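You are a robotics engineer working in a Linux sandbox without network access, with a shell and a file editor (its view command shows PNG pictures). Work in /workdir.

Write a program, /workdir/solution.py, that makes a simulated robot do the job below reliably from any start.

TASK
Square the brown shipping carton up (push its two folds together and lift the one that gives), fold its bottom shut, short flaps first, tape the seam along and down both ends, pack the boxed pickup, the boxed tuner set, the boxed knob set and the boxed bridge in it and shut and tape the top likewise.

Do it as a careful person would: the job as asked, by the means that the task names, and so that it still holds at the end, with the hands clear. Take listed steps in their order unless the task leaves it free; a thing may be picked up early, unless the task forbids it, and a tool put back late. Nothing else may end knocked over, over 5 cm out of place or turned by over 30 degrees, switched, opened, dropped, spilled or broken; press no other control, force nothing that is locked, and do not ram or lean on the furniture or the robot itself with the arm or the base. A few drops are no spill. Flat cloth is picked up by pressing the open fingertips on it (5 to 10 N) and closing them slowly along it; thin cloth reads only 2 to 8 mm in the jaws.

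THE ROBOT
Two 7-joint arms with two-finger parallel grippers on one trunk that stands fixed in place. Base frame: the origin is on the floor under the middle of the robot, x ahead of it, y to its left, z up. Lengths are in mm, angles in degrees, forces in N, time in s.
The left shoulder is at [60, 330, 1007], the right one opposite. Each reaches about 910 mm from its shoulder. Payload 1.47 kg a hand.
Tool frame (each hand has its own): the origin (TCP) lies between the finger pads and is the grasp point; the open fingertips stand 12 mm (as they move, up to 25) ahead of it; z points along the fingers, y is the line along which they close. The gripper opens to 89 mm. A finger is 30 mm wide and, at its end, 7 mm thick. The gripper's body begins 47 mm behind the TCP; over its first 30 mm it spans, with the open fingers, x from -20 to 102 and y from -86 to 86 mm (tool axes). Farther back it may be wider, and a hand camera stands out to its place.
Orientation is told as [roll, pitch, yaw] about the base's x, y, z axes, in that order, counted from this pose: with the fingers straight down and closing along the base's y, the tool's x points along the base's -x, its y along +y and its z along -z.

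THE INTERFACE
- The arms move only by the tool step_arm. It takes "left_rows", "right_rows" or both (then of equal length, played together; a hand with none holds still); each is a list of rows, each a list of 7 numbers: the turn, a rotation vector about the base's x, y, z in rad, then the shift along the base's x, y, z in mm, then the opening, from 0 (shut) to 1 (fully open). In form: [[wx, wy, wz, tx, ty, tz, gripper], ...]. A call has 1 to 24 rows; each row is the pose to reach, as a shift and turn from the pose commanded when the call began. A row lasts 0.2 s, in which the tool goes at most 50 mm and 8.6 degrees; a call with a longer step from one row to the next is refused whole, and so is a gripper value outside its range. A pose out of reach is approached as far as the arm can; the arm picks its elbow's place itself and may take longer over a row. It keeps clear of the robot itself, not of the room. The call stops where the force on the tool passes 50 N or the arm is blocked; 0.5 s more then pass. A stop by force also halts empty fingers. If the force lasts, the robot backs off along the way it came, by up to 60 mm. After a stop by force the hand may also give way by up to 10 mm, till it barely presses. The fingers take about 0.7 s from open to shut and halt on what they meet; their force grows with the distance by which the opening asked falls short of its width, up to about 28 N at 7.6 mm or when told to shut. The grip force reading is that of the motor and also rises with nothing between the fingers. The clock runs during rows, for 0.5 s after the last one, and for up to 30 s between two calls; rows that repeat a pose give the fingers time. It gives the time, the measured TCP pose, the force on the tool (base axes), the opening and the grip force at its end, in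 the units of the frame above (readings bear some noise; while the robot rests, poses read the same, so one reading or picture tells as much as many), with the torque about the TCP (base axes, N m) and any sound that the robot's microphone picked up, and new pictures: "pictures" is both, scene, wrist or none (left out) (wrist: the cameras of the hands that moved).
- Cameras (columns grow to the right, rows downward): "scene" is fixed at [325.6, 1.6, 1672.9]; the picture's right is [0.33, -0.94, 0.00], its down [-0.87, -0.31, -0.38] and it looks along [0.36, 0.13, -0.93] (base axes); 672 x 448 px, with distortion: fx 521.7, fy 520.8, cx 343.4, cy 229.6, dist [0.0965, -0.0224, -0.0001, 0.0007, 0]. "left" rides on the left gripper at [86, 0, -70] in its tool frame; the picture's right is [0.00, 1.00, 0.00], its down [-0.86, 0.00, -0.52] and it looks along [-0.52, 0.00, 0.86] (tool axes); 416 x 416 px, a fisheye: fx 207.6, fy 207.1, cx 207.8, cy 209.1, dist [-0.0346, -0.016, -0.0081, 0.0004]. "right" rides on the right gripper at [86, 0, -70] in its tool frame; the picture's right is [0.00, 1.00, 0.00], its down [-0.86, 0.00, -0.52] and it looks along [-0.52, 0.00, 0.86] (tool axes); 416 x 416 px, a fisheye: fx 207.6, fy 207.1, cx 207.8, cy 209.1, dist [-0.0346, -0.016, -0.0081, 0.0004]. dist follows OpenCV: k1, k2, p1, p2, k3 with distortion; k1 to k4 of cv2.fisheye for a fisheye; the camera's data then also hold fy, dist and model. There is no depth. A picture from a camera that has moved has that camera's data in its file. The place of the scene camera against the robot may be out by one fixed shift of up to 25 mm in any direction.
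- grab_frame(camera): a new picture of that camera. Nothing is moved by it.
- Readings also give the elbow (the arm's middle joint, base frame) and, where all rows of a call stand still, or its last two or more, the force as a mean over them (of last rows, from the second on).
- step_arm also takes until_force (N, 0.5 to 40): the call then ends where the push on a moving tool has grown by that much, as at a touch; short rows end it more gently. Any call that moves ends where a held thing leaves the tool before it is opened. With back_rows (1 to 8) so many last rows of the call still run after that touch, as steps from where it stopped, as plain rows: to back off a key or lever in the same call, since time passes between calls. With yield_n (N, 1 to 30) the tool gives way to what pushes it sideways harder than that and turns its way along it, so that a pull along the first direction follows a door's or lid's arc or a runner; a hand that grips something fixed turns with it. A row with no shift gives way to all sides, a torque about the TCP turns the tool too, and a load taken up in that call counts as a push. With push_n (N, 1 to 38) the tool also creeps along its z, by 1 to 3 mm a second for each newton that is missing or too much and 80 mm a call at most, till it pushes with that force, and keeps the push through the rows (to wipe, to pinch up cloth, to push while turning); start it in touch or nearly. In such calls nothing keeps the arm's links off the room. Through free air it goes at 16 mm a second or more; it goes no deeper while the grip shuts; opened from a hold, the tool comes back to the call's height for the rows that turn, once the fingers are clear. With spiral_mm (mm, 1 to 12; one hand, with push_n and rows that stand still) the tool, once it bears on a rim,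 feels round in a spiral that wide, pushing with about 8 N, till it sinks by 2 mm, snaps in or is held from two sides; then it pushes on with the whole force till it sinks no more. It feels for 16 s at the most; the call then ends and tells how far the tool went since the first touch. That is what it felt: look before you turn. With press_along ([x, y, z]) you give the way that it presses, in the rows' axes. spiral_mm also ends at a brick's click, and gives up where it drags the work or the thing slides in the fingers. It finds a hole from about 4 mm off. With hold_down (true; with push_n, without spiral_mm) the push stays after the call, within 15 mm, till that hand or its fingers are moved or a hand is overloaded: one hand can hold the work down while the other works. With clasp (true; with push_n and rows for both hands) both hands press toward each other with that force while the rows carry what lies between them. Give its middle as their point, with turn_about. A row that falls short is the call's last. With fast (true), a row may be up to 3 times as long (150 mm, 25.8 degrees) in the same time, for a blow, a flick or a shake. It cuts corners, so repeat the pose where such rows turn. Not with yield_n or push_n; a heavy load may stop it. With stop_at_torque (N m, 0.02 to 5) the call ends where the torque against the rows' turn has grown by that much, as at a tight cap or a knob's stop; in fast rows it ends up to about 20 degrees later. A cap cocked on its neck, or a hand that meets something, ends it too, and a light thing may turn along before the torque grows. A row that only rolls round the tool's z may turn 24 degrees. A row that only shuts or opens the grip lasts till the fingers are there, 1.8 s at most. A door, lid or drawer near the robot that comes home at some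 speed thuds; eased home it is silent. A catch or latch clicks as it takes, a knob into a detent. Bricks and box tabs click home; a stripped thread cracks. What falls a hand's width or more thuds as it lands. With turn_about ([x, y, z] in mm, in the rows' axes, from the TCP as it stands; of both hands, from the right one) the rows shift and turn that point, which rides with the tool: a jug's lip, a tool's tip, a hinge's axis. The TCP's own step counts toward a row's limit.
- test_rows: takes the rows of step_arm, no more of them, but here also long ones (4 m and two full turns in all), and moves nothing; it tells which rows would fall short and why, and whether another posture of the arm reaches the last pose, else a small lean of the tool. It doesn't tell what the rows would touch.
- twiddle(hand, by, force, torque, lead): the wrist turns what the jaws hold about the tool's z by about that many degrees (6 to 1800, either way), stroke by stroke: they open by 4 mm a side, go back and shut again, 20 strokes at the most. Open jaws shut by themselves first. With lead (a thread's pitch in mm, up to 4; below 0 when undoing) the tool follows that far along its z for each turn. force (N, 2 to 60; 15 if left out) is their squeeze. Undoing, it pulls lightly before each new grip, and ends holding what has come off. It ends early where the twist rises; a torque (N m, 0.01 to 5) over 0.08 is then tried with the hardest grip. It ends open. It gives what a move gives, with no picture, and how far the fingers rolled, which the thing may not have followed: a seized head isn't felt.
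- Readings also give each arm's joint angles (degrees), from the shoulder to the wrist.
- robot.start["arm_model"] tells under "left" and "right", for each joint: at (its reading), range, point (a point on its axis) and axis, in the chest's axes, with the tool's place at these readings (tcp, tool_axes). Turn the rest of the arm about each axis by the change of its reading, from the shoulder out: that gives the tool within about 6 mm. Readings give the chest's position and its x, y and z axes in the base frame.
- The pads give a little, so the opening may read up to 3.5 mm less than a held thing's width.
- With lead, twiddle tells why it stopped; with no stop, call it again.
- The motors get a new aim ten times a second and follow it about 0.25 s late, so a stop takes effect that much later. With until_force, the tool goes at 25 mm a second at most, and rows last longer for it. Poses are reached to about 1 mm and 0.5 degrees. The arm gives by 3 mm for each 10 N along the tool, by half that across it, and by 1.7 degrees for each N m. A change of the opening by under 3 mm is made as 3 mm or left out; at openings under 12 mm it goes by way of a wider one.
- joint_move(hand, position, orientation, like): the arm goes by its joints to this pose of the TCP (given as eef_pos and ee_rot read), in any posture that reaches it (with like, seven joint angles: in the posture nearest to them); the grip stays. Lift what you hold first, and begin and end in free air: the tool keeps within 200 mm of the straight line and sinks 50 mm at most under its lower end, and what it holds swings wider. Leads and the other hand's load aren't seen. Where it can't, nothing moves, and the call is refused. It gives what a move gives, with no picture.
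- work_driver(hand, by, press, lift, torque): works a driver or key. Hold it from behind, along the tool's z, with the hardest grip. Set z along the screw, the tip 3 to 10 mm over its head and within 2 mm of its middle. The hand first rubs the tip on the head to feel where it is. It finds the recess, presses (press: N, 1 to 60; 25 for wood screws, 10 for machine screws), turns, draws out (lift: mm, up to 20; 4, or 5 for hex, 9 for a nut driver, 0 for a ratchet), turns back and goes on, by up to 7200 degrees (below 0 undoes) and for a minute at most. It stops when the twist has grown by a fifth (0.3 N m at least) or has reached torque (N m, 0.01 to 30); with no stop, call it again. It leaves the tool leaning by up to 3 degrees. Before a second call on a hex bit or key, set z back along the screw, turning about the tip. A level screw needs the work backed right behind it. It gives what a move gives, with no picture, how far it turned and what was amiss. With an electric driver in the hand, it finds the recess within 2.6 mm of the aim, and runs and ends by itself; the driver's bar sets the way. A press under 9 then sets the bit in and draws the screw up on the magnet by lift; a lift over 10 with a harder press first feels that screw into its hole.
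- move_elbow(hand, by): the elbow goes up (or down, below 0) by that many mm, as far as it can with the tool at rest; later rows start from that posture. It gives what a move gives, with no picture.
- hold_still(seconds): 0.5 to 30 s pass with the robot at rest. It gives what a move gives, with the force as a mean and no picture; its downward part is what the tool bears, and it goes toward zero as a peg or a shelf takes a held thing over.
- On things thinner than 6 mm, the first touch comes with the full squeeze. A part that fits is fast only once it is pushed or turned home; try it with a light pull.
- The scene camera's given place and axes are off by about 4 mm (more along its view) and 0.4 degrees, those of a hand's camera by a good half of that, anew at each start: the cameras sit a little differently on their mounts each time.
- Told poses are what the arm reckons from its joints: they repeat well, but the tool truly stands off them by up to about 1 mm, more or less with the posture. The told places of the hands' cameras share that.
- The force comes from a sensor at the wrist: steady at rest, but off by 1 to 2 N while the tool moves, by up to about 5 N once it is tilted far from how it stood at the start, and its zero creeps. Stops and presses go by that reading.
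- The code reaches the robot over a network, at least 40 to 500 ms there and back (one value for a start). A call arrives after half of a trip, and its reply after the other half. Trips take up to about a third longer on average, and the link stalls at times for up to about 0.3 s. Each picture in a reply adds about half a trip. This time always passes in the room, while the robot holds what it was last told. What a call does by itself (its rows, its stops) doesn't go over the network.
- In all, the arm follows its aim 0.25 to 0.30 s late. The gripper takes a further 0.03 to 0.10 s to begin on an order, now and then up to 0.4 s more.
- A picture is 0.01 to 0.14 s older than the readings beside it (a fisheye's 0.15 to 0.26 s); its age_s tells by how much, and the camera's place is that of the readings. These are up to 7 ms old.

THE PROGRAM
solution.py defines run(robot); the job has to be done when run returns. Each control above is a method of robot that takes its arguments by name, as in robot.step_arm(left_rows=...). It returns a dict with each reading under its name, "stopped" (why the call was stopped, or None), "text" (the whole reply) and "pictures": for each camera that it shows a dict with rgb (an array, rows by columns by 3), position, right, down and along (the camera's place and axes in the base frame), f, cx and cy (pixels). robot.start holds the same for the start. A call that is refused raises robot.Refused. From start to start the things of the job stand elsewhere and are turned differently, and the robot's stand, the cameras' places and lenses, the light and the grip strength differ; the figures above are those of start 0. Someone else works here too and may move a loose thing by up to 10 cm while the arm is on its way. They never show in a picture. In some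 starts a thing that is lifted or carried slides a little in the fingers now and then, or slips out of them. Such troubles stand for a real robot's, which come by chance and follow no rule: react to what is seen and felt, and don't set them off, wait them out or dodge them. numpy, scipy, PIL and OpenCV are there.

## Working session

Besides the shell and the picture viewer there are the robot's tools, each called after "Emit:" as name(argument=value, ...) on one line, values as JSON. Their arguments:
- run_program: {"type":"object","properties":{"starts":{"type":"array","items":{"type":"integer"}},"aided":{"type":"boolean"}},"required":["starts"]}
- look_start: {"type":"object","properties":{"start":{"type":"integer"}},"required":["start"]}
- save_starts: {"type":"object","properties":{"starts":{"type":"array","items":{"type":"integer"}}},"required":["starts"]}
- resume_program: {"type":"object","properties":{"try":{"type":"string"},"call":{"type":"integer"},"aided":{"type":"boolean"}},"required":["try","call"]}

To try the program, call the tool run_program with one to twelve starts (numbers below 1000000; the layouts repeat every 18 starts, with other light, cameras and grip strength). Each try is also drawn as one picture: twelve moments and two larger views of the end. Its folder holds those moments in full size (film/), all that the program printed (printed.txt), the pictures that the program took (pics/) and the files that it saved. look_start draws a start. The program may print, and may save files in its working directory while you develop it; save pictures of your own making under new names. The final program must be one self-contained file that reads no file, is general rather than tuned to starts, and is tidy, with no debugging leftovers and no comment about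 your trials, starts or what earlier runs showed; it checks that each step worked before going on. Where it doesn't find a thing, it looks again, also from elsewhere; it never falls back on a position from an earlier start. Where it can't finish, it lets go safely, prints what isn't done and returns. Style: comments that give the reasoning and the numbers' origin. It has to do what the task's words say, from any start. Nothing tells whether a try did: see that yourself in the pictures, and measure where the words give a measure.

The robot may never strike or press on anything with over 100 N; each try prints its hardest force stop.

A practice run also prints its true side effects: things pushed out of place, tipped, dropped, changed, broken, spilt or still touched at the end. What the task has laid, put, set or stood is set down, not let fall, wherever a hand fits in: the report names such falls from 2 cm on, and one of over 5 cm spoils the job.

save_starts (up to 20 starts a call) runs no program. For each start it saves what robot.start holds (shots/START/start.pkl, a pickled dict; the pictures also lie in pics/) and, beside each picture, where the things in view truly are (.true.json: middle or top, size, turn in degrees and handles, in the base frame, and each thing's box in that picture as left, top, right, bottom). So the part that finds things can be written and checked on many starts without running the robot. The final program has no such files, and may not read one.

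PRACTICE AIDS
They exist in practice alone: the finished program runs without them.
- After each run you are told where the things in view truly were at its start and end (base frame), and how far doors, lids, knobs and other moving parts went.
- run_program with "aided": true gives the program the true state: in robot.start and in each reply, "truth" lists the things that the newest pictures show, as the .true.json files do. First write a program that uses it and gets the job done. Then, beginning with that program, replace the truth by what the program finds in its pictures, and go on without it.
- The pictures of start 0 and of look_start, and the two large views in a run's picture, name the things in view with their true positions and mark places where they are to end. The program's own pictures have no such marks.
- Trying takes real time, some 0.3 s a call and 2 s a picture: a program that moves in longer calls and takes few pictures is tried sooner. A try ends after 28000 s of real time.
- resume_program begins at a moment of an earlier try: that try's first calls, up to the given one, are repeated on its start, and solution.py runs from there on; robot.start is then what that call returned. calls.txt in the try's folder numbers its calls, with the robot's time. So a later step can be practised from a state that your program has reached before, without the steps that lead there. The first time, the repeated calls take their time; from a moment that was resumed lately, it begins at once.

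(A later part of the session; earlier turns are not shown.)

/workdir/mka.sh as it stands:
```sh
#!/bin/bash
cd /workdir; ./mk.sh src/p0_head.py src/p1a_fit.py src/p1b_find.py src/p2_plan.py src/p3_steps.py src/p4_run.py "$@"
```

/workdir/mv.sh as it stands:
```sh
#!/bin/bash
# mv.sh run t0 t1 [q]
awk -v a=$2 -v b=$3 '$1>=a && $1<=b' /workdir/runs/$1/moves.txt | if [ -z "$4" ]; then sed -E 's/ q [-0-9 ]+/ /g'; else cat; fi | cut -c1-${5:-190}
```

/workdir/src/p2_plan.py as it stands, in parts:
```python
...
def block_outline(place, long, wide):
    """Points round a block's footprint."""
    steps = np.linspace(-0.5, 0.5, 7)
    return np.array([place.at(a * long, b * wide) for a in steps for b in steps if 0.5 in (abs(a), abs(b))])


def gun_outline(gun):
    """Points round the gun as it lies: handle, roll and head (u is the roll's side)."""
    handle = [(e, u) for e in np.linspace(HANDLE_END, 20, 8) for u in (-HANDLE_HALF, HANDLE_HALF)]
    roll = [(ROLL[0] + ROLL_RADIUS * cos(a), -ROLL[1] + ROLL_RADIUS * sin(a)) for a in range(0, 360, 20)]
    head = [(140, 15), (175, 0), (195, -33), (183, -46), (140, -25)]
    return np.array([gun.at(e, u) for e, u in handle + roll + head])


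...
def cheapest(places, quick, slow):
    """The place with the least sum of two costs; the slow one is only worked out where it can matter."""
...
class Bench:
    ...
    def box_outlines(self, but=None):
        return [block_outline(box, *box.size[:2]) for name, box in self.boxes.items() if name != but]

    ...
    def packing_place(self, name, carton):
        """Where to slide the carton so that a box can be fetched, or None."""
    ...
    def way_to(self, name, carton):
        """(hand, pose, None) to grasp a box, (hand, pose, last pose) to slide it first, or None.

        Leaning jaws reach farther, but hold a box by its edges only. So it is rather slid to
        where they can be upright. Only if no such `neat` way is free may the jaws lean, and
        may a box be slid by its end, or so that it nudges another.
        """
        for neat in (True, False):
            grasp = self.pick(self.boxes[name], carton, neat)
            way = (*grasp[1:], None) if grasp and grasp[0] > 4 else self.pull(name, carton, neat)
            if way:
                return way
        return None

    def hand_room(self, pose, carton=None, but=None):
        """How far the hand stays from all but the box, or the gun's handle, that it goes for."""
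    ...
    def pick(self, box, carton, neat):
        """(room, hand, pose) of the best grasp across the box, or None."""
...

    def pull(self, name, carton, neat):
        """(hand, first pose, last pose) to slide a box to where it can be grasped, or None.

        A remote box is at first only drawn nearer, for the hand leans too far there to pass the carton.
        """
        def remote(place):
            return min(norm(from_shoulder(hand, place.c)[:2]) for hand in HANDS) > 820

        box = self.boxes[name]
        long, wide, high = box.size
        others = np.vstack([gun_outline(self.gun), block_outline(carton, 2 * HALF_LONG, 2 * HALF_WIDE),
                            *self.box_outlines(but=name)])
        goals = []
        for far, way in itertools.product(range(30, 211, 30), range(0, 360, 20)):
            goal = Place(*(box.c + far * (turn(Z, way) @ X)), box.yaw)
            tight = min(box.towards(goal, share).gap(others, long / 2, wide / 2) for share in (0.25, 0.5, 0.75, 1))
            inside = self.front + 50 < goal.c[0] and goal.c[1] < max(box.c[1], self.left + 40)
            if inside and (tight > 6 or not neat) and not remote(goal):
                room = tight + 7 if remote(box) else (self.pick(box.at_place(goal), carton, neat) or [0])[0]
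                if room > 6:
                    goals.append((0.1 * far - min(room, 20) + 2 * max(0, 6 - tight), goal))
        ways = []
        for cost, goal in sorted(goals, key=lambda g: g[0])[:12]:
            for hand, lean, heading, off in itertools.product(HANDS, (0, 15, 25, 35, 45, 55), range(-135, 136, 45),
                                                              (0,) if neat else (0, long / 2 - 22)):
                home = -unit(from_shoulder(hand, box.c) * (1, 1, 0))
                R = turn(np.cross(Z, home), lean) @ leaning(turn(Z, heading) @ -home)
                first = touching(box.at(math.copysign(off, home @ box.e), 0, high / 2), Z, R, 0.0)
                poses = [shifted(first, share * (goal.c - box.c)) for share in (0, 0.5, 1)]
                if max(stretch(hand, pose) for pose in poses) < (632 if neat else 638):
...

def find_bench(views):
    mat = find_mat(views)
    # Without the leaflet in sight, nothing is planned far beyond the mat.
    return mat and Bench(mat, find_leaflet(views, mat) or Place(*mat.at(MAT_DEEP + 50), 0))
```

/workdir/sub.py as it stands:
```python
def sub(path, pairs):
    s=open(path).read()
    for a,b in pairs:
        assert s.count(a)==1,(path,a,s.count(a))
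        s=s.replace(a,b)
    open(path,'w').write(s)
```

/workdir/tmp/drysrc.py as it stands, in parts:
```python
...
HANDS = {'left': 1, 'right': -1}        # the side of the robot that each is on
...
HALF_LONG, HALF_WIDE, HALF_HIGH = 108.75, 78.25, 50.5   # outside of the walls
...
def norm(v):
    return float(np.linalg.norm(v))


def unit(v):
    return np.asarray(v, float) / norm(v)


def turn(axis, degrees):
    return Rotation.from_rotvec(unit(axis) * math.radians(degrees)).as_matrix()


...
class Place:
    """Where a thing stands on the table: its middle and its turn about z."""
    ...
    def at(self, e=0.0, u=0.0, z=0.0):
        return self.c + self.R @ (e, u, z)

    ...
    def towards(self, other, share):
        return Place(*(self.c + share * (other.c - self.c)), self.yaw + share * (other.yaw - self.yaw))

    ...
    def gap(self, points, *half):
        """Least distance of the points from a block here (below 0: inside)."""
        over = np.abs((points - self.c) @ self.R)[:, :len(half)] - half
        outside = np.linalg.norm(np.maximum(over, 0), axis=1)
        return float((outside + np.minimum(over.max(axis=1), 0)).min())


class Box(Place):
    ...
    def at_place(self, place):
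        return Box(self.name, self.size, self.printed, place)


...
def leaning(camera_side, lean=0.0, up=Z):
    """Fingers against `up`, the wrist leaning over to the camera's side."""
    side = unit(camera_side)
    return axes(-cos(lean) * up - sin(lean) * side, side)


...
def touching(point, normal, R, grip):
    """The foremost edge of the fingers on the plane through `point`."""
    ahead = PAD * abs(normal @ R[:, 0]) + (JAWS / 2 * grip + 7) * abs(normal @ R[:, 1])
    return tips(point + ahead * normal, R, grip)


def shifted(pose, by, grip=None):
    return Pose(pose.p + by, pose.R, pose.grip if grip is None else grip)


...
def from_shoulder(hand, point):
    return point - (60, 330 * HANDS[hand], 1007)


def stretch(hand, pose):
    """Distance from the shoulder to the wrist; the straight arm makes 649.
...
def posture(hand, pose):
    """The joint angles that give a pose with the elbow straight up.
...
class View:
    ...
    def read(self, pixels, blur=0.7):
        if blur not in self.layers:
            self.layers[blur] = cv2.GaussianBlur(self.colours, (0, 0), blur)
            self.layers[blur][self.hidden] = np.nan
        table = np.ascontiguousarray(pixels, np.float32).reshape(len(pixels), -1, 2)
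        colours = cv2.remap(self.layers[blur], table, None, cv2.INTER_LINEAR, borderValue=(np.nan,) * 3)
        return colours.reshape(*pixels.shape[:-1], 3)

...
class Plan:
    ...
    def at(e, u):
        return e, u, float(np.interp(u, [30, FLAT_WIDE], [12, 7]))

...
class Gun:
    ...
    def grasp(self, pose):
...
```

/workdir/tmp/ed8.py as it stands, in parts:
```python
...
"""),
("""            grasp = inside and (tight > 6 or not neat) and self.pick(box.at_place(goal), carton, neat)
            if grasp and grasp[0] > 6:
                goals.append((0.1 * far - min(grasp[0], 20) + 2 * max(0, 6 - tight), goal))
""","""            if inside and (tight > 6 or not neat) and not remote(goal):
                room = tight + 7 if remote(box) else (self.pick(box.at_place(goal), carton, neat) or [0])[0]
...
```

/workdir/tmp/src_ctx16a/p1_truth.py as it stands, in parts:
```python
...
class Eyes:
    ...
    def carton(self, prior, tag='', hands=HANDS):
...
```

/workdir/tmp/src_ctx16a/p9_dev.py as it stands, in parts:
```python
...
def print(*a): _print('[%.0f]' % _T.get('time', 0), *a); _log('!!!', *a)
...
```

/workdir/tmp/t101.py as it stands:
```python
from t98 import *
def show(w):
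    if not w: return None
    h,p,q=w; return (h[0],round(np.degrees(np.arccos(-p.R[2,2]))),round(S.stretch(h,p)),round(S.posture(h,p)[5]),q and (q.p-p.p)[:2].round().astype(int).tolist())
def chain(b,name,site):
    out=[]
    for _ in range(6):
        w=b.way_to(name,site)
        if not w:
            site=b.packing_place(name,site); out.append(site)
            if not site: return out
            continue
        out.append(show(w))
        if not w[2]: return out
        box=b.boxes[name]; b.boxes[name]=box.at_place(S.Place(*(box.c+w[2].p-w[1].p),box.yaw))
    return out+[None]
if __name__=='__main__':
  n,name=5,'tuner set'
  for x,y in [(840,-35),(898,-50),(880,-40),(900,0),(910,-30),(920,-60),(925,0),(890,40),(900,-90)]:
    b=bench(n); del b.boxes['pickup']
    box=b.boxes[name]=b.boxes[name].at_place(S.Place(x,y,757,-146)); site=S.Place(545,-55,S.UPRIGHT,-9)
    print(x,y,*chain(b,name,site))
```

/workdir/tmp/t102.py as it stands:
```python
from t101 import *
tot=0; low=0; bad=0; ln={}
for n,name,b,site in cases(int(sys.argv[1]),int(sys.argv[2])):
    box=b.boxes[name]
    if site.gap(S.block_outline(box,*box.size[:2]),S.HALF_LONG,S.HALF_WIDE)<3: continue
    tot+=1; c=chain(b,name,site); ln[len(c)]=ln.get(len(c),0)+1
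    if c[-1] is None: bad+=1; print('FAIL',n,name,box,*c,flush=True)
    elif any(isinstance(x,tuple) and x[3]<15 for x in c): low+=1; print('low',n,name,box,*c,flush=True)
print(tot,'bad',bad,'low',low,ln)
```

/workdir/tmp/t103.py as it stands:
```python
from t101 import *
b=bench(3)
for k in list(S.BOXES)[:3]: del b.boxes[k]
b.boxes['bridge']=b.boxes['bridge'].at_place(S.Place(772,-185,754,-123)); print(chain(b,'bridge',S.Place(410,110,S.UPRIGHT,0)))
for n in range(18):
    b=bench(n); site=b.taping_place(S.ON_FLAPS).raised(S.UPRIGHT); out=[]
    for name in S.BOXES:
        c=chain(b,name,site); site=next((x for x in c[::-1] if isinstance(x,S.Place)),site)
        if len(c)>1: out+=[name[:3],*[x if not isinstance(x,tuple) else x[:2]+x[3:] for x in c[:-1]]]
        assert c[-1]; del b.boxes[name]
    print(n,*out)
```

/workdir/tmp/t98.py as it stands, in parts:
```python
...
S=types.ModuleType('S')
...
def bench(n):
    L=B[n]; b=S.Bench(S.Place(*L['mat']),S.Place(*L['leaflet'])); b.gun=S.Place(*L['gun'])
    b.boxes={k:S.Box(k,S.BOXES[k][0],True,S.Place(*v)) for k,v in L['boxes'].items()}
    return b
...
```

```bash
cd /workdir && cp src/p2_plan.py tmp/p2_v3.py && cat tmp/t98.py && cat > tmp/ed1.py <<'EOF'
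from sub import sub
sub('src/p2_plan.py',[
('''        """(hand, first pose, last pose) to slide a box to where it can be grasped, or None.

        A remote box is at first only drawn nearer, for the hand leans too far there to pass the carton.
        """
        def remote(place):
            return min(norm(from_shoulder(hand, place.c)[:2]) for hand in HANDS) > 820

''','''        """(hand, first pose, last pose) to slide a box towards where it can be grasped, or None.

        It goes 90 mm at a time, for a hand that leans for reach would soon come in line with its forearm.
        """
'''),
('range(30, 211, 30)','range(30, 271, 30)'),
('''            if inside and (tight > 6 or not neat) and not remote(goal):
                room = tight + 7 if remote(box) else (self.pick(box.at_place(goal), carton, neat) or [0])[0]
                if room > 6:
                    goals.append((0.1 * far - min(room, 20) + 2 * max(0, 6 - tight), goal))
''','''            grasp = inside and (tight > 6 or not neat) and self.pick(box.at_place(goal), carton, neat)
            if grasp and grasp[0] > 6:
                goals.append((0.1 * far - min(grasp[0], 20) + 2 * max(0, 6 - tight), box.towards(goal, min(1, 90 / far))))
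'''),
])
EOF
./py tmp/ed1.py; ./mka.sh src/p9_dev.py; (time ./py tmp/t103.py) 2>&1 & (./py tmp/t101.py > tmp/o101.txt 2>&1); wait; cat tmp/o101.txt
```

```text
"""Monte Carlo: a box moved by 50..100 mm; is there a way to it?"""
import types,sys,pickle,time,numpy as np
S=types.ModuleType('S')
exec(compile(''.join(open('src/'+f).read() for f in ['p0_head.py','p1a_fit.py','p1b_find.py','p2_plan.py','p3_steps.py']),'S','exec'),S.__dict__)
B=pickle.load(open('tmp/benches.pkl','rb'))
def bench(n):
    L=B[n]; b=S.Bench(S.Place(*L['mat']),S.Place(*L['leaflet'])); b.gun=S.Place(*L['gun'])
    b.boxes={k:S.Box(k,S.BOXES[k][0],True,S.Place(*v)) for k,v in L['boxes'].items()}
    return b
def cases(part,count):
    for n in range(part,18,2):
        rng=np.random.default_rng(n)
        site=bench(n).taping_place(S.ON_FLAPS).raised(S.UPRIGHT)
        for i,name in enumerate(S.BOXES):
            k=0
            for _ in range(count*10):
                b=bench(n)
                for g in list(S.BOXES)[:i]: del b.boxes[g]
                d=rng.uniform(50,100); a=rng.uniform(0,360); box=b.boxes[name]
                box=box.at_place(S.Place(*(box.c+d*S.turn(S.Z,a)@S.X),box.yaw+rng.uniform(-6,6)))
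                others=np.vstack([S.gun_outline(b.gun),S.block_outline(site,2*S.HALF_LONG,2*S.HALF_WIDE),*b.box_outlines(but=name)])
                o=S.block_outline(box,*box.size[:2]); o[:,2]=740
                behind=np.abs((o-b.leaflet.c)@b.leaflet.u).min()<215 and ((b.leaflet.c-o)@b.leaflet.e).min()<3
                if box.gap(others,*box.size[:2]/2)<3 or behind: continue
                b.boxes[name]=box; yield n,name,b,site
                k+=1
                if k==count: break
if __name__=='__main__':
    tot=0; bad=[]; t0=time.time()
    for n,name,b,site in cases(int(sys.argv[1]),int(sys.argv[2])):
        tot+=1
        if not b.way_to(name,site) and not b.packing_place(name,site):
            box=b.boxes[name]; bad.append((n,name,tuple(box.c),box.yaw,tuple(site.c),site.yaw))
            print(n,name,box,'to leaflet',round(b.before_leaflet(box.c[None])),'site',site,flush=True)
    print('total',tot,'bad',len(bad),round(time.time()-t0)); pickle.dump(bad,open('tmp/bad%s.pkl'%sys.argv[1],'wb'))
built
[('r', 25, 543, 20, [-23, -19]), ('r', 0, 614, 61, None)]
0 tun ('l', 25, 29, [-45, 78]) ('l', 15, 39, [-15, 26]) bri ('r', 25, 36, [-85, -31]) ('r', 15, 38, [-30, 0])
1 kno ('l', 15, 40, [5, 30])
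2
3
4 tun ('r', 15, 48, [-60, 0])
5 tun ('l', 45, 9, [-45, 78]) ('l', 25, 32, [-45, 78]) ('l', 15, 39, [-5, 30]) kno ('r', 25, 29, [-85, -31]) bri ('r', 15, 43, [-46, 39])
6 pic ('l', 15, 39, [-5, 30]) tun ('r', 15, 40, [-23, -19])
7 tun ('l', 25, 34, [-16, 89]) ('l', 15, 44, [-46, 39]) kno ('r', 15, 43, [-28, 10]) bri ('r', 15, 39, [-46, 39])
8 kno ('l', 25, 38, [-45, 78]) ('l', 15, 43, [-28, 10]) bri ('r', 15, 49, [-56, 21])
9
10 tun ('r', 15, 46, [-10, 59])
11 tun ('l', 15, 49, [-46, 39]) kno ('r', 15, 45, [-10, -59])
12 tun ('l', 15, 41, [-69, 58]) bri ('r', 15, 44, [-46, 39])
13
14 kno ('l', 15, 45, [-23, 19])
15 kno ('r', 15, 43, [-56, -21])
16 tun ('r', 25, 34, [-16, 89]) ('l', 15, 51, [-45, 78]) kno ('r', 15, 49, [-56, -21]) bri ('r', 15, 38, [-15, 26])
17 tun ('l', 15, 49, [-56, 21]) kno ('l', 25, 34, [-16, 89]) ('l', 15, 45, [-45, 78]) bri ('r', 15, 49, [-56, -21])

real	1m27.943s
user	0m52.766s
sys	0m0.103s
840 -35 ('l', 45, 621, 9, [-45, 78]) ('l', 25, 605, 32, [-45, 78]) ('l', 15, 577, 39, [-5, 30]) ('l', 0, 626, 65, None)
898 -50 (530, -20) turned -18 ('r', 45, 616, 8, [-90, 0]) ('r', 25, 615, 34, [-69, -58]) ('r', 0, 629, 66, None)
880 -40 ('r', 35, 626, 24, [-45, 78]) ('l', 35, 612, 20, [-69, 58]) ('l', 15, 600, 43, [-30, 52]) ('l', 0, 618, 63, None)
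900 0 ('l', 55, 633, 3, [-69, 58]) ('l', 45, 578, 32, [-69, 58]) ('l', 15, 590, 41, [-15, 26]) ('l', 0, 630, 67, None)
910 -30 ('r', 45, 634, 13, [-69, -58]) ('r', 25, 634, 40, [-45, 78]) ('l', 25, 627, 37, [-45, 78]) ('l', 15, 595, 42, [-10, 59]) ('l', 0, 628, 66, None)
920 -60 ('r', 45, 634, 13, [-85, -31]) ('r', 25, 628, 38, [-45, 78]) ('l', 25, 623, 36, [-45, 78]) ('l', 15, 591, 41, [-10, 59]) ('l', 0, 624, 65, None)
925 0 None
890 40 ('l', 55, 626, 3, [-69, 58]) ('l', 25, 612, 33, [-69, 58]) ('l', 0, 631, 67, None)
900 -90 ('r', 35, 630, 26, [-45, 78]) ('l', 45, 626, 10, [-69, 58]) ('l', 25, 596, 30, [-45, 78]) ('l', 0, 630, 66, None)
```

```bash
cd /workdir && ls -d runs/*start{5,23,41,59,77,95,113,131,149,167,185,203,221,239,257,311,401} 2>/dev/null; d=$(ls -d runs/*start401 | tail -1); grep -A12 "== pack the tuner" $d/dev.txt | cut -c1-160; t=$(grep "== pack the tuner" $d/dev.txt | awk '{print int($NF)}'); ./mv.sh ${d#runs/} $t $((t+40)) q 200
```

```text
runs/040_start5
runs/046_start5
runs/053_start41
runs/055_start131
runs/060_start311
runs/067_start131
runs/068_start401
== pack the tuner set 417.7
424 _ach.pack.fetch.approach.spot box tuner set (841, -36) turned -145 [0.75, 0.75, 0.51] err +0.6 +2.2 +0.3 t0.2
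426 _ach.pack.fetch.approach.spot box tuner set (841, -36) turned -144 [0.72, 0.72, 0.52] err +0.6 +2.0 +0.9 t0.2
440 _ach.pack.fetch.spot box tuner set (703, 76) turned -148 [0.76, 0.52, 0.49] err -0.2 +0.8 -0.5 t0.3
445 _ach.pack.fetch.approach.spot box tuner set (702, 76) turned -148 [0.79, 0.79, 0.55] err +1.0 +1.0 -0.5 t0.2
448 _ach.pack.fetch.approach.spot box tuner set (702, 76) turned -148 [0.79, 0.79, 0.65] err +0.6 +1.3 -0.2 t0.2
464 _ach.pack.stow.see carton  ((548, -52) turned -6, [0, 0]) [0.39] err +3.2 -0.1 +1.8 z792 tilt90 backB=90 frontB=90 leftB=90 leftW=88 rightB=90 t0.4
485 _ach.packed.see carton  ((553, -53) turned -7, [0, 0]) [0.39] err +3.6 -1.6 +1.3 z792 tilt90 backB=90 frontB=90 leftB=90 leftW=88 rightB=90 t0.6
   packed tuner set [0.78, 0.62] ('-1.8 -1.2 -0.7', 764.0, 0)
== pack the knob set 485.3
503 _ach.pack.fetch.approach.spot box knob set (819, -160) turned -90 [0.82, 0.81, 0.57] err -0.7 +1.1 -0.3 t0.2
505 _ach.pack.fetch.approach.spot box knob set (818, -161) turned -90 [0.79, 0.49, 0.47] err -0.1 +0.5 -0.3 t0.2
518 _ach.pack.fetch.spot box knob set (746, -190) turned -89 [0.79, 0.57, 0.39] err -1.5 +2.3 +0.6 t0.3
417.7 set_box:1684 |l 524 -48 1000 F 0.4 0.4 -0.4 w27/0 q 25 26 19 78 -8 77 51  
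422.1 fetch:2029 |l 821 -29 1000 F -0.3 2.5 0.9 w0/22 q 19 53 11 54 -14 29 51  
424.4 approach:1843 |l 822 -29 890 F -0.7 2.5 1.0 w0/23 q 20 59 8 61 -15 16 54  
426.3 approach:1843 |l 822 -29 837 F -0.5 2.8 1.4 w0/23 q 20 65 8 59 -19 11 56  
428.1 fetch:2032 |l 824 -29 832 F -1.2 1.9 1.1 w0/23 q 20 66 8 58 -18 12 56  
430.2 slide_box:1605 |l 824 -28 801 F -0.7 2.3 1.1 w0/23 q 20 70 7 56 -18 10 56  
431.2 slide_box:1606 |l 825 -28 801 F -1.9 3.6 3.8 w0/23 q 20 70 7 55 -18 10 56  
432.3 slide_box:1606 |l 825 -28 800 F -1.9 3.4 4.8 w0/23 q 20 70 7 55 -18 10 56  
433.4 slide_box:1606 |l 825 -28 800 F -2.8 4.0 5.9 w0/23 q 20 70 7 55 -18 10 56  
437.4 slide_box:1607 |l 685 85 800 F 1.2 0.9 4.8 w0/22 q 20 40 -4 114 -20 -21 60  
440.3 slide_box:1608 |l 684 88 999 F -0.8 2.4 1.2 w0/23 q -9 18 30 113 -21 7 56  
443.0 fetch:2029 |l 674 97 1000 F 0.1 0.4 0.2 w70/0 q 7 44 27 52 -18 87 60  
445.3 approach:1843 |l 707 84 892 F 0.3 0.4 -0.4 w70/0 q 10 54 24 51 -20 78 60  
448.0 approach:1843 |l 712 82 815 F 0.0 0.3 -0.3 w70/0 q 10 59 22 55 -20 69 60  
449.9 fetch:2032 |l 711 81 810 F 0.1 0.3 -0.1 w70/0 q 10 59 22 56 -20 68 61  
451.9 grasp_box:1617 |l 710 81 783 F 0.3 0.1 -0.1 w70/0 q 9 62 24 57 -23 66 62  
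453.9 grasp_box:1619 |l 711 81 782 F -0.7 0.5 0.4 w49/17 q 9 62 24 56 -23 66 62  
456.8 grasp_box:1625 |l 673 96 1000 F 0.3 0.5 -2.4 w49/17 q 8 43 25 52 -17 87 59  
```

```bash
cd /workdir && cat > tmp/t104.py <<'EOF'
from t101 import *
b=bench(5); box=b.boxes['tuner set']; print(box, b.boxes, b.leaflet)
for hand in S.HANDS:
  home=-S.unit(S.from_shoulder(hand,box.c)*(1,1,0))
  for off in (0,28):
    for lean in (15,20,25,30,35,40,45):
        R=S.turn(np.cross(S.Z,home),lean)@S.leaning(-home)
        for heading in (0,90):
            R=S.turn(np.cross(S.Z,home),lean)@S.leaning(S.turn(S.Z,heading)@-home)
            p=S.touching(box.at(np.copysign(off,home@box.e),0,17),S.Z,R,0.0)
            q=S.shifted(p,np.array([-45,78,0]))
            print(hand,off,lean,heading,[(round(S.stretch(hand,x)),round(S.posture(hand,x)[5])) for x in (p,q)],end=' | ')
        print()
EOF
./py tmp/t104.py
```

```text
(840, -35) turned -145 {'pickup': (675, 105) turned 1, 'tuner set': (840, -35) turned -145, 'knob set': (820, -160) turned -87, 'bridge': (806, -280) turned -60} (952, -192) turned -8
left 0 15 0 [(717, 61), (645, 58)] | left 0 15 90 [(717, 60), (645, 58)] | 
left 0 20 0 [(697, 55), (625, 43)] | left 0 20 90 [(697, 54), (625, 43)] | 
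left 0 25 0 [(677, 48), (605, 32)] | left 0 25 90 [(677, 48), (605, 32)] | 
left 0 30 0 [(660, 42), (588, 22)] | left 0 30 90 [(660, 42), (588, 22)] | 
left 0 35 0 [(644, 32), (573, 13)] | left 0 35 90 [(645, 32), (573, 12)] | 
left 0 40 0 [(631, 19), (560, 7)] | left 0 40 90 [(632, 19), (560, 8)] | 
left 0 45 0 [(621, 9), (550, 27)] | left 0 45 90 [(621, 9), (550, 27)] | 
left 28 15 0 [(704, 61), (630, 51)] | left 28 15 90 [(704, 60), (630, 51)] | 
left 28 20 0 [(683, 55), (609, 39)] | left 28 20 90 [(683, 54), (609, 39)] | 
left 28 25 0 [(664, 48), (590, 29)] | left 28 25 90 [(664, 48), (590, 28)] | 
left 28 30 0 [(646, 40), (573, 19)] | left 28 30 90 [(647, 40), (573, 19)] | 
left 28 35 0 [(631, 26), (557, 10)] | left 28 35 90 [(631, 26), (558, 9)] | 
left 28 40 0 [(618, 15), (545, 10)] | left 28 40 90 [(618, 15), (545, 11)] | 
left 28 45 0 [(607, 6), (534, 23)] | left 28 45 90 [(608, 5), (535, 23)] | 
right 0 15 0 [(690, 61), (681, 61)] | right 0 15 90 [(690, 61), (681, 61)] | 
right 0 20 0 [(670, 55), (660, 55)] | right 0 20 90 [(670, 54), (660, 55)] | 
right 0 25 0 [(650, 48), (641, 43)] | right 0 25 90 [(650, 48), (641, 43)] | 
right 0 30 0 [(633, 33), (624, 31)] | right 0 30 90 [(633, 33), (624, 30)] | 
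right 0 35 0 [(617, 22), (609, 20)] | right 0 35 90 [(618, 21), (609, 20)] | 
right 0 40 0 [(604, 12), (596, 11)] | right 0 40 90 [(605, 11), (596, 11)] | 
right 0 45 0 [(594, 2), (585, 6)] | right 0 45 90 [(595, 2), (586, 7)] | 
right 28 15 0 [(663, 61), (653, 61)] | right 28 15 90 [(663, 61), (653, 61)] | 
right 28 20 0 [(642, 50), (633, 46)] | right 28 20 90 [(642, 50), (633, 46)] | 
right 28 25 0 [(623, 36), (614, 34)] | right 28 25 90 [(623, 36), (614, 34)] | 
right 28 30 0 [(606, 25), (596, 24)] | right 28 30 90 [(606, 25), (596, 23)] | 
right 28 35 0 [(590, 15), (581, 15)] | right 28 35 90 [(591, 15), (581, 14)] | 
right 28 40 0 [(577, 6), (568, 7)] | right 28 40 90 [(578, 6), (569, 7)] | 
right 28 45 0 [(567, 31), (558, 23)] | right 28 45 90 [(568, 31), (558, 23)] | 
```

```bash
cd /workdir && cat > tmp/ed2.py <<'EOF'
import re
s=open('src/p2_plan.py').read()
a=s.index("    def pull(self"); b=s.index("\n\ndef find_bench")
new='''    def slides(self, name, carton, neat):
        """(cost, shift) of the twelve best ways to slide a box towards where it can be grasped.

        It goes 90 mm at a time, since a hand that leans for reach soon comes in line with its forearm.
        """
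        box, found = self.boxes[name], []
        others = np.vstack([gun_outline(self.gun), block_outline(carton, 2 * HALF_LONG, 2 * HALF_WIDE),
                            *self.box_outlines(but=name)])
        for far, way in itertools.product(range(30, 271, 30), range(0, 360, 20)):
            along = turn(Z, way) @ X
            goal = Place(*(box.c + far * along), box.yaw)
            tight = min(box.towards(goal, k / 6).gap(others, *box.size[:2] / 2) for k in range(1, 7))
            inside = self.front + 50 < goal.c[0] and goal.c[1] < max(box.c[1], self.left + 40)
            grasp = inside and (tight > 6 or not neat) and self.pick(box.at_place(goal), carton, neat)
            if grasp and grasp[0] > 6:
                found.append((0.1 * far - min(grasp[0], 20) + 2 * max(0, 6 - tight), min(far, 90) * along))
        return sorted(found, key=lambda slide: slide[0])[:12]

    def pull(self, name, carton, neat):
        """(hand, first pose, last pose) to slide a box by its top's middle or its near end, or None."""
        box, ways = self.boxes[name], []
        long, _, high = box.size
        slides = self.slides(name, carton, neat)
        for hand, lean, heading, off in itertools.product(HANDS, range(0, 56, 5), range(-135, 136, 45), (0, long / 2 - 22)):
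            home = -unit(from_shoulder(hand, box.c) * (1, 1, 0))
            R = turn(np.cross(Z, home), lean) @ leaning(turn(Z, heading) @ -home)
            first = touching(box.at(math.copysign(off, home @ box.e), 0, high / 2), Z, R, 0.0)
            if stretch(hand, first) < (632 if neat else 638):
                ways += [(cost + 0.2 * lean + 0.02 * abs(heading) + 0.5 * off, hand, first, shifted(first, shift))
                         for cost, shift in slides]

        def awkwardness(way):
            _, hand, first, last = way
            if stretch(hand, last) > 638:
                return math.inf
            poses = first, shifted(first, (last.p - first.p) / 2), last
            room = min(self.hand_room(pose, carton, name) for pose in poses)
            # With the hand nearly in line with its forearm, the arm strays from its way.
            bend = min(posture(hand, pose)[5] for pose in poses)
            return max(0, 25 - room) + 2 * max(0, 24 - bend) if room > 5 else math.inf

        best = cheapest(ways, lambda way: way[0], awkwardness)
        return best and best[1:]
'''
s=s[:a]+new+s[b:]
s=s.replace('''Only if no such `neat` way is free may the jaws lean, and
        may a box be slid by its end, or so that it nudges another.''','''Only if no such `neat` way is free may the jaws lean, and
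        may a box be slid so that it nudges another.''')
open('src/p2_plan.py','w').write(s)
EOF
./py tmp/ed2.py; ./mka.sh src/p9_dev.py; sed -i 's/q and (q.p-p.p)\[:2\].round().astype(int).tolist())/q and (q.p-p.p)[:2].round().astype(int).tolist())/' tmp/t101.py; (time ./py tmp/t103.py) 2>&1 & (./py tmp/t101.py > tmp/o101.txt 2>&1); wait; cat tmp/o101.txt
```

```text
built
[('r', 20, 547, 27, [-23, -19]), ('r', 0, 614, 61, None)]
0 tun ('l', 20, 40, [-69, 58]) bri ('r', 20, 42, [-85, -31]) ('r', 5, 59, [-30, 0])
1 kno ('l', 5, 62, [5, 30])
2
3
4 tun ('r', 15, 48, [-60, 0])
5 tun ('l', 40, 19, [-45, 78]) ('l', 20, 43, [-45, 78]) ('l', 5, 60, [-5, 30]) kno ('r', 20, 39, [-85, -31]) bri ('r', 10, 55, [-46, 39])
6 pic ('l', 5, 61, [-5, 30]) tun ('r', 5, 62, [-30, 0])
7 tun ('l', 25, 34, [-16, 89]) ('l', 10, 56, [-46, 39]) kno ('r', 10, 54, [-28, 10]) bri ('r', 5, 61, [-46, 39])
8 kno ('l', 25, 38, [-45, 78]) ('l', 10, 54, [-28, 10]) bri ('r', 15, 49, [-56, 21])
9
10 tun ('l', 10, 51, [-10, 59])
11 tun ('l', 15, 49, [-46, 39]) kno ('r', 15, 45, [-10, -59])
12 tun ('l', 10, 52, [-69, 58]) bri ('r', 10, 56, [-46, 39])
13
14 kno ('l', 10, 57, [-23, 19])
15 kno ('r', 10, 55, [-56, -21])
16 tun ('l', 25, 38, [-45, 78]) ('l', 10, 56, [-16, 89]) kno ('r', 15, 49, [-56, -21]) bri ('r', 5, 59, [-15, 26])
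17 tun ('l', 15, 49, [-56, 21]) kno ('l', 25, 34, [-16, 89]) ('l', 10, 57, [-45, 78]) bri ('r', 15, 49, [-56, -21])

real	1m6.391s
user	0m36.441s
sys	0m0.107s
840 -35 ('l', 40, 631, 19, [-45, 78]) ('l', 20, 625, 43, [-85, 31]) ('l', 0, 629, 66, None)
898 -50 ('r', 40, 627, 18, [-45, 78]) ('l', 35, 632, 26, [-69, 58]) ('l', 15, 620, 48, [-46, 39]) ('l', 0, 627, 65, None)
880 -40 ('r', 35, 626, 24, [-45, 78]) ('l', 30, 627, 31, [-69, 58]) ('l', 10, 622, 54, [-30, 52]) ('l', 0, 618, 63, None)
900 0 ('l', 55, 633, 3, [-69, 58]) ('l', 25, 618, 35, [-69, 58]) ('l', 10, 612, 52, [-15, 26]) ('l', 0, 630, 67, None)
910 -30 ('r', 45, 634, 13, [-69, -58]) ('r', 20, 627, 44, [-45, 78]) ('l', 25, 627, 37, [-45, 78]) ('l', 10, 617, 53, [-10, 59]) ('l', 0, 628, 66, None)
920 -60 ('r', 45, 634, 13, [-85, -31]) ('r', 25, 628, 38, [-45, 78]) ('l', 25, 623, 36, [-45, 78]) ('l', 10, 613, 52, [-10, 59]) ('l', 0, 624, 65, None)
925 0 None
890 40 ('l', 50, 631, 5, [-69, 58]) ('l', 20, 631, 45, [-69, 58]) ('l', 0, 631, 67, None)
900 -90 ('r', 35, 630, 26, [-69, 58]) ('r', 30, 625, 31, [-45, 78]) ('l', 20, 615, 40, [-45, 78]) ('l', 0, 630, 66, None)
```

```bash
cd /workdir && cat > tmp/ed3.py <<'EOF'
from sub import sub
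sub('src/p2_plan.py',[
('''            if stretch(hand, last) > 638:
                return math.inf
            poses = first, shifted(first, (last.p - first.p) / 2), last
            room = min(self.hand_room(pose, carton, name) for pose in poses)
            # With the hand nearly in line with its forearm, the arm strays from its way.
            bend = min(posture(hand, pose)[5] for pose in poses)
            return max(0, 25 - room) + 2 * max(0, 24 - bend) if room > 5 else math.inf
''','''            poses = first, shifted(first, (last.p - first.p) / 2), last
            room = min(self.hand_room(pose, carton, name) for pose in poses)
            reach = max(stretch(hand, pose) for pose in poses)
            if room < 5 or reach > 638:
                return math.inf
            # With the hand nearly in line with its forearm, the arm strays from its way.
            bend = min(posture(hand, pose)[5] for pose in poses)
            return max(0, 25 - room) + 2 * max(0, 24 - bend) + 0.2 * max(0, reach - 612)
'''),
("if stretch(hand, first) < (632 if neat else 638):","if stretch(hand, first) < 638:"),
])
EOF
./py tmp/ed3.py; ./mka.sh src/p9_dev.py; cat > tmp/t101.py <<'EOF'
from t98 import *
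def show(w,box=None):
    if not w: return None
    h,p,q=w
    ps=[p] if q is None else [p,S.shifted(p,(q.p-p.p)/2),q]
    tip=p.p+25*p.R[:,2]
    return (h[0],round(np.degrees(np.arccos(-p.R[2,2]))),round(max(S.stretch(h,x) for x in ps)),round(min(S.posture(h,x)[5] for x in ps)),q and (q.p-p.p)[:2].round().astype(int).tolist(),'end' if q and S.norm((tip-box.c)[:2])>8 else '')
def chain(b,name,site):
    out=[]
    for _ in range(8):
        w=b.way_to(name,site)
        if not w:
            site=b.packing_place(name,site); out.append(site)
            if not site: return out
            continue
        box=b.boxes[name]
        out.append(show(w,box))
        if not w[2]: return out
        b.boxes[name]=box.at_place(S.Place(*(box.c+w[2].p-w[1].p),box.yaw))
    return out+[None]
if __name__=='__main__':
  n,name=5,'tuner set'
  for x,y in [(840,-35),(898,-50),(880,-40),(900,0),(910,-30),(920,-60),(925,0),(890,40),(900,-90)]:
    b=bench(n); del b.boxes['pickup']
    box=b.boxes[name]=b.boxes[name].at_place(S.Place(x,y,757,-146)); site=S.Place(545,-55,S.UPRIGHT,-9)
    print(x,y,*chain(b,name,site))
EOF
sed -i 's/x\[:2\]+x\[3:\]/x/' tmp/t103.py; (time ./py tmp/t103.py) 2>&1 & (./py tmp/t101.py > tmp/o101.txt 2>&1); wait; cat tmp/o101.txt
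```

```text
built
[('r', 20, 547, 24, [-23, -19], 'end'), ('r', 0, 614, 61, None, '')]
0 tun ('l', 20, 612, 26, [-69, 58], '') bri ('r', 20, 622, 25, [-85, -31], 'end') ('r', 10, 597, 43, [-30, 0], '')
1 kno ('l', 10, 606, 49, [5, 30], '')
2
3
4 tun ('r', 20, 602, 27, [-56, -21], '')
5 tun ('r', 30, 633, 31, [-45, 78], '') ('l', 20, 624, 29, [-45, 78], '') ('l', 10, 599, 46, [-5, 30], '') kno ('r', 15, 635, 34, [-85, -31], '') bri ('r', 15, 604, 36, [-46, 39], '')
6 pic ('l', 10, 600, 47, [-5, 30], '') tun ('r', 10, 606, 45, [-30, 0], '')
7 tun ('r', 20, 633, 45, [-45, 78], '') ('l', 10, 604, 46, [-15, 26], '') kno ('r', 15, 601, 38, [-28, 10], '') bri ('r', 10, 602, 42, [-46, 39], '')
8 kno ('r', 30, 616, 27, [-45, 78], '') ('l', 10, 622, 47, [-28, 10], '') bri ('r', 20, 604, 29, [-56, 21], '')
9
10 tun ('l', 10, 611, 45, [-10, 59], '')
11 tun ('l', 20, 602, 28, [-46, 39], '') kno ('r', 15, 611, 39, [-10, -59], '')
12 tun ('l', 10, 612, 38, [-69, 58], '') bri ('r', 15, 606, 38, [-46, 39], '')
13
14 kno ('l', 15, 609, 39, [-23, 19], '')
15 kno ('r', 15, 603, 33, [-56, -21], '')
16 tun ('l', 25, 628, 23, [-45, 78], 'end') ('l', 10, 628, 46, [-16, 89], '') kno ('r', 20, 604, 27, [-56, -21], '') bri ('r', 10, 596, 45, [-15, 26], '')
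17 tun ('l', 20, 604, 28, [-56, 21], '') kno ('l', 20, 635, 35, [-16, 89], '') ('l', 10, 631, 43, [-45, 78], '') bri ('r', 20, 607, 27, [-56, -21], '')

real	0m59.817s
user	0m35.595s
sys	0m0.053s
840 -35 ('r', 30, 633, 30, [-45, 78], '') ('l', 20, 625, 26, [-85, 31], '') ('l', 0, 629, 66, None, '')
898 -50 ('r', 40, 627, 15, [-45, 78], 'end') ('l', 50, 601, 9, [-69, 58], '') ('l', 20, 600, 27, [-46, 39], '') ('l', 0, 627, 65, None, '')
880 -40 ('r', 35, 626, 21, [-45, 78], 'end') ('l', 30, 627, 14, [-69, 58], '') ('l', 15, 600, 36, [-30, 52], '') ('l', 0, 618, 63, None, '')
900 0 ('l', 55, 633, 3, [-69, 58], 'end') ('l', 25, 634, 22, [-69, 58], '') ('l', 10, 612, 47, [-15, 26], '') ('l', 0, 630, 67, None, '')
910 -30 ('r', 45, 634, 3, [-69, -58], 'end') ('r', 25, 634, 36, [-45, 78], '') ('l', 25, 627, 23, [-45, 78], '') ('l', 15, 595, 37, [-10, 59], '') ('l', 0, 628, 66, None, '')
920 -60 ('r', 45, 634, 5, [-85, -31], 'end') ('r', 25, 628, 34, [-45, 78], '') ('l', 25, 623, 22, [-45, 78], '') ('l', 10, 613, 46, [-10, 59], '') ('l', 0, 624, 65, None, '')
925 0 None
890 40 ('l', 50, 631, 5, [-69, 58], '') ('l', 20, 631, 28, [-69, 58], '') ('l', 0, 631, 67, None, '')
900 -90 ('r', 35, 630, 15, [-69, 58], 'end') ('r', 30, 625, 29, [-45, 78], '') ('l', 20, 615, 28, [-45, 78], '') ('l', 0, 630, 66, None, '')
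```

```bash
cd /workdir && sed -i 's/x\[3\]<15/x[3]<12/' tmp/t102.py && (timeout 570 ./py tmp/t102.py 0 8 > tmp/o0.txt 2>&1 & timeout 570 ./py tmp/t102.py 1 8 > tmp/o1.txt 2>&1; wait); cat tmp/o0.txt tmp/o1.txt | cut -c1-330
```

```text
285 bad 0 low 0 {1: 171, 2: 103, 3: 11}
low 5 tuner set (861, 34) turned -147 ('l', 50, 606, 10, [-69, 58], '') ('l', 20, 605, 28, [-46, 39], '') ('l', 0, 632, 67, None, '')
low 5 tuner set (886, -55) turned -150 ('r', 35, 627, 21, [-45, 78], 'end') ('l', 35, 623, 7, [-69, 58], '') ('l', 15, 611, 37, [-30, 52], '') ('l', 0, 628, 66, None, '')
low 5 tuner set (904, -62) turned -144 ('r', 40, 630, 15, [-45, 78], 'end') ('l', 50, 612, 11, [-69, 58], '') ('l', 20, 610, 28, [-45, 78], '') ('l', 0, 626, 65, None, '')
low 5 knob set (884, -109) turned -85 ('r', 35, 637, 8, [-85, -31], '') ('r', 15, 620, 37, [-46, -39], '') ('r', 0, 631, 67, None, '')
low 5 knob set (917, -165) turned -85 ('r', 45, 632, 8, [-90, 0], '') ('r', 20, 620, 25, [-85, -31], '') ('r', 0, 622, 64, None, '')
low 5 knob set (891, -179) turned -90 ('r', 35, 628, 7, [-90, 0], '') ('r', 15, 613, 35, [-56, -21], '') ('r', 0, 626, 65, None, '')
287 bad 0 low 6 {1: 155, 2: 95, 3: 32, 4: 5}
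```

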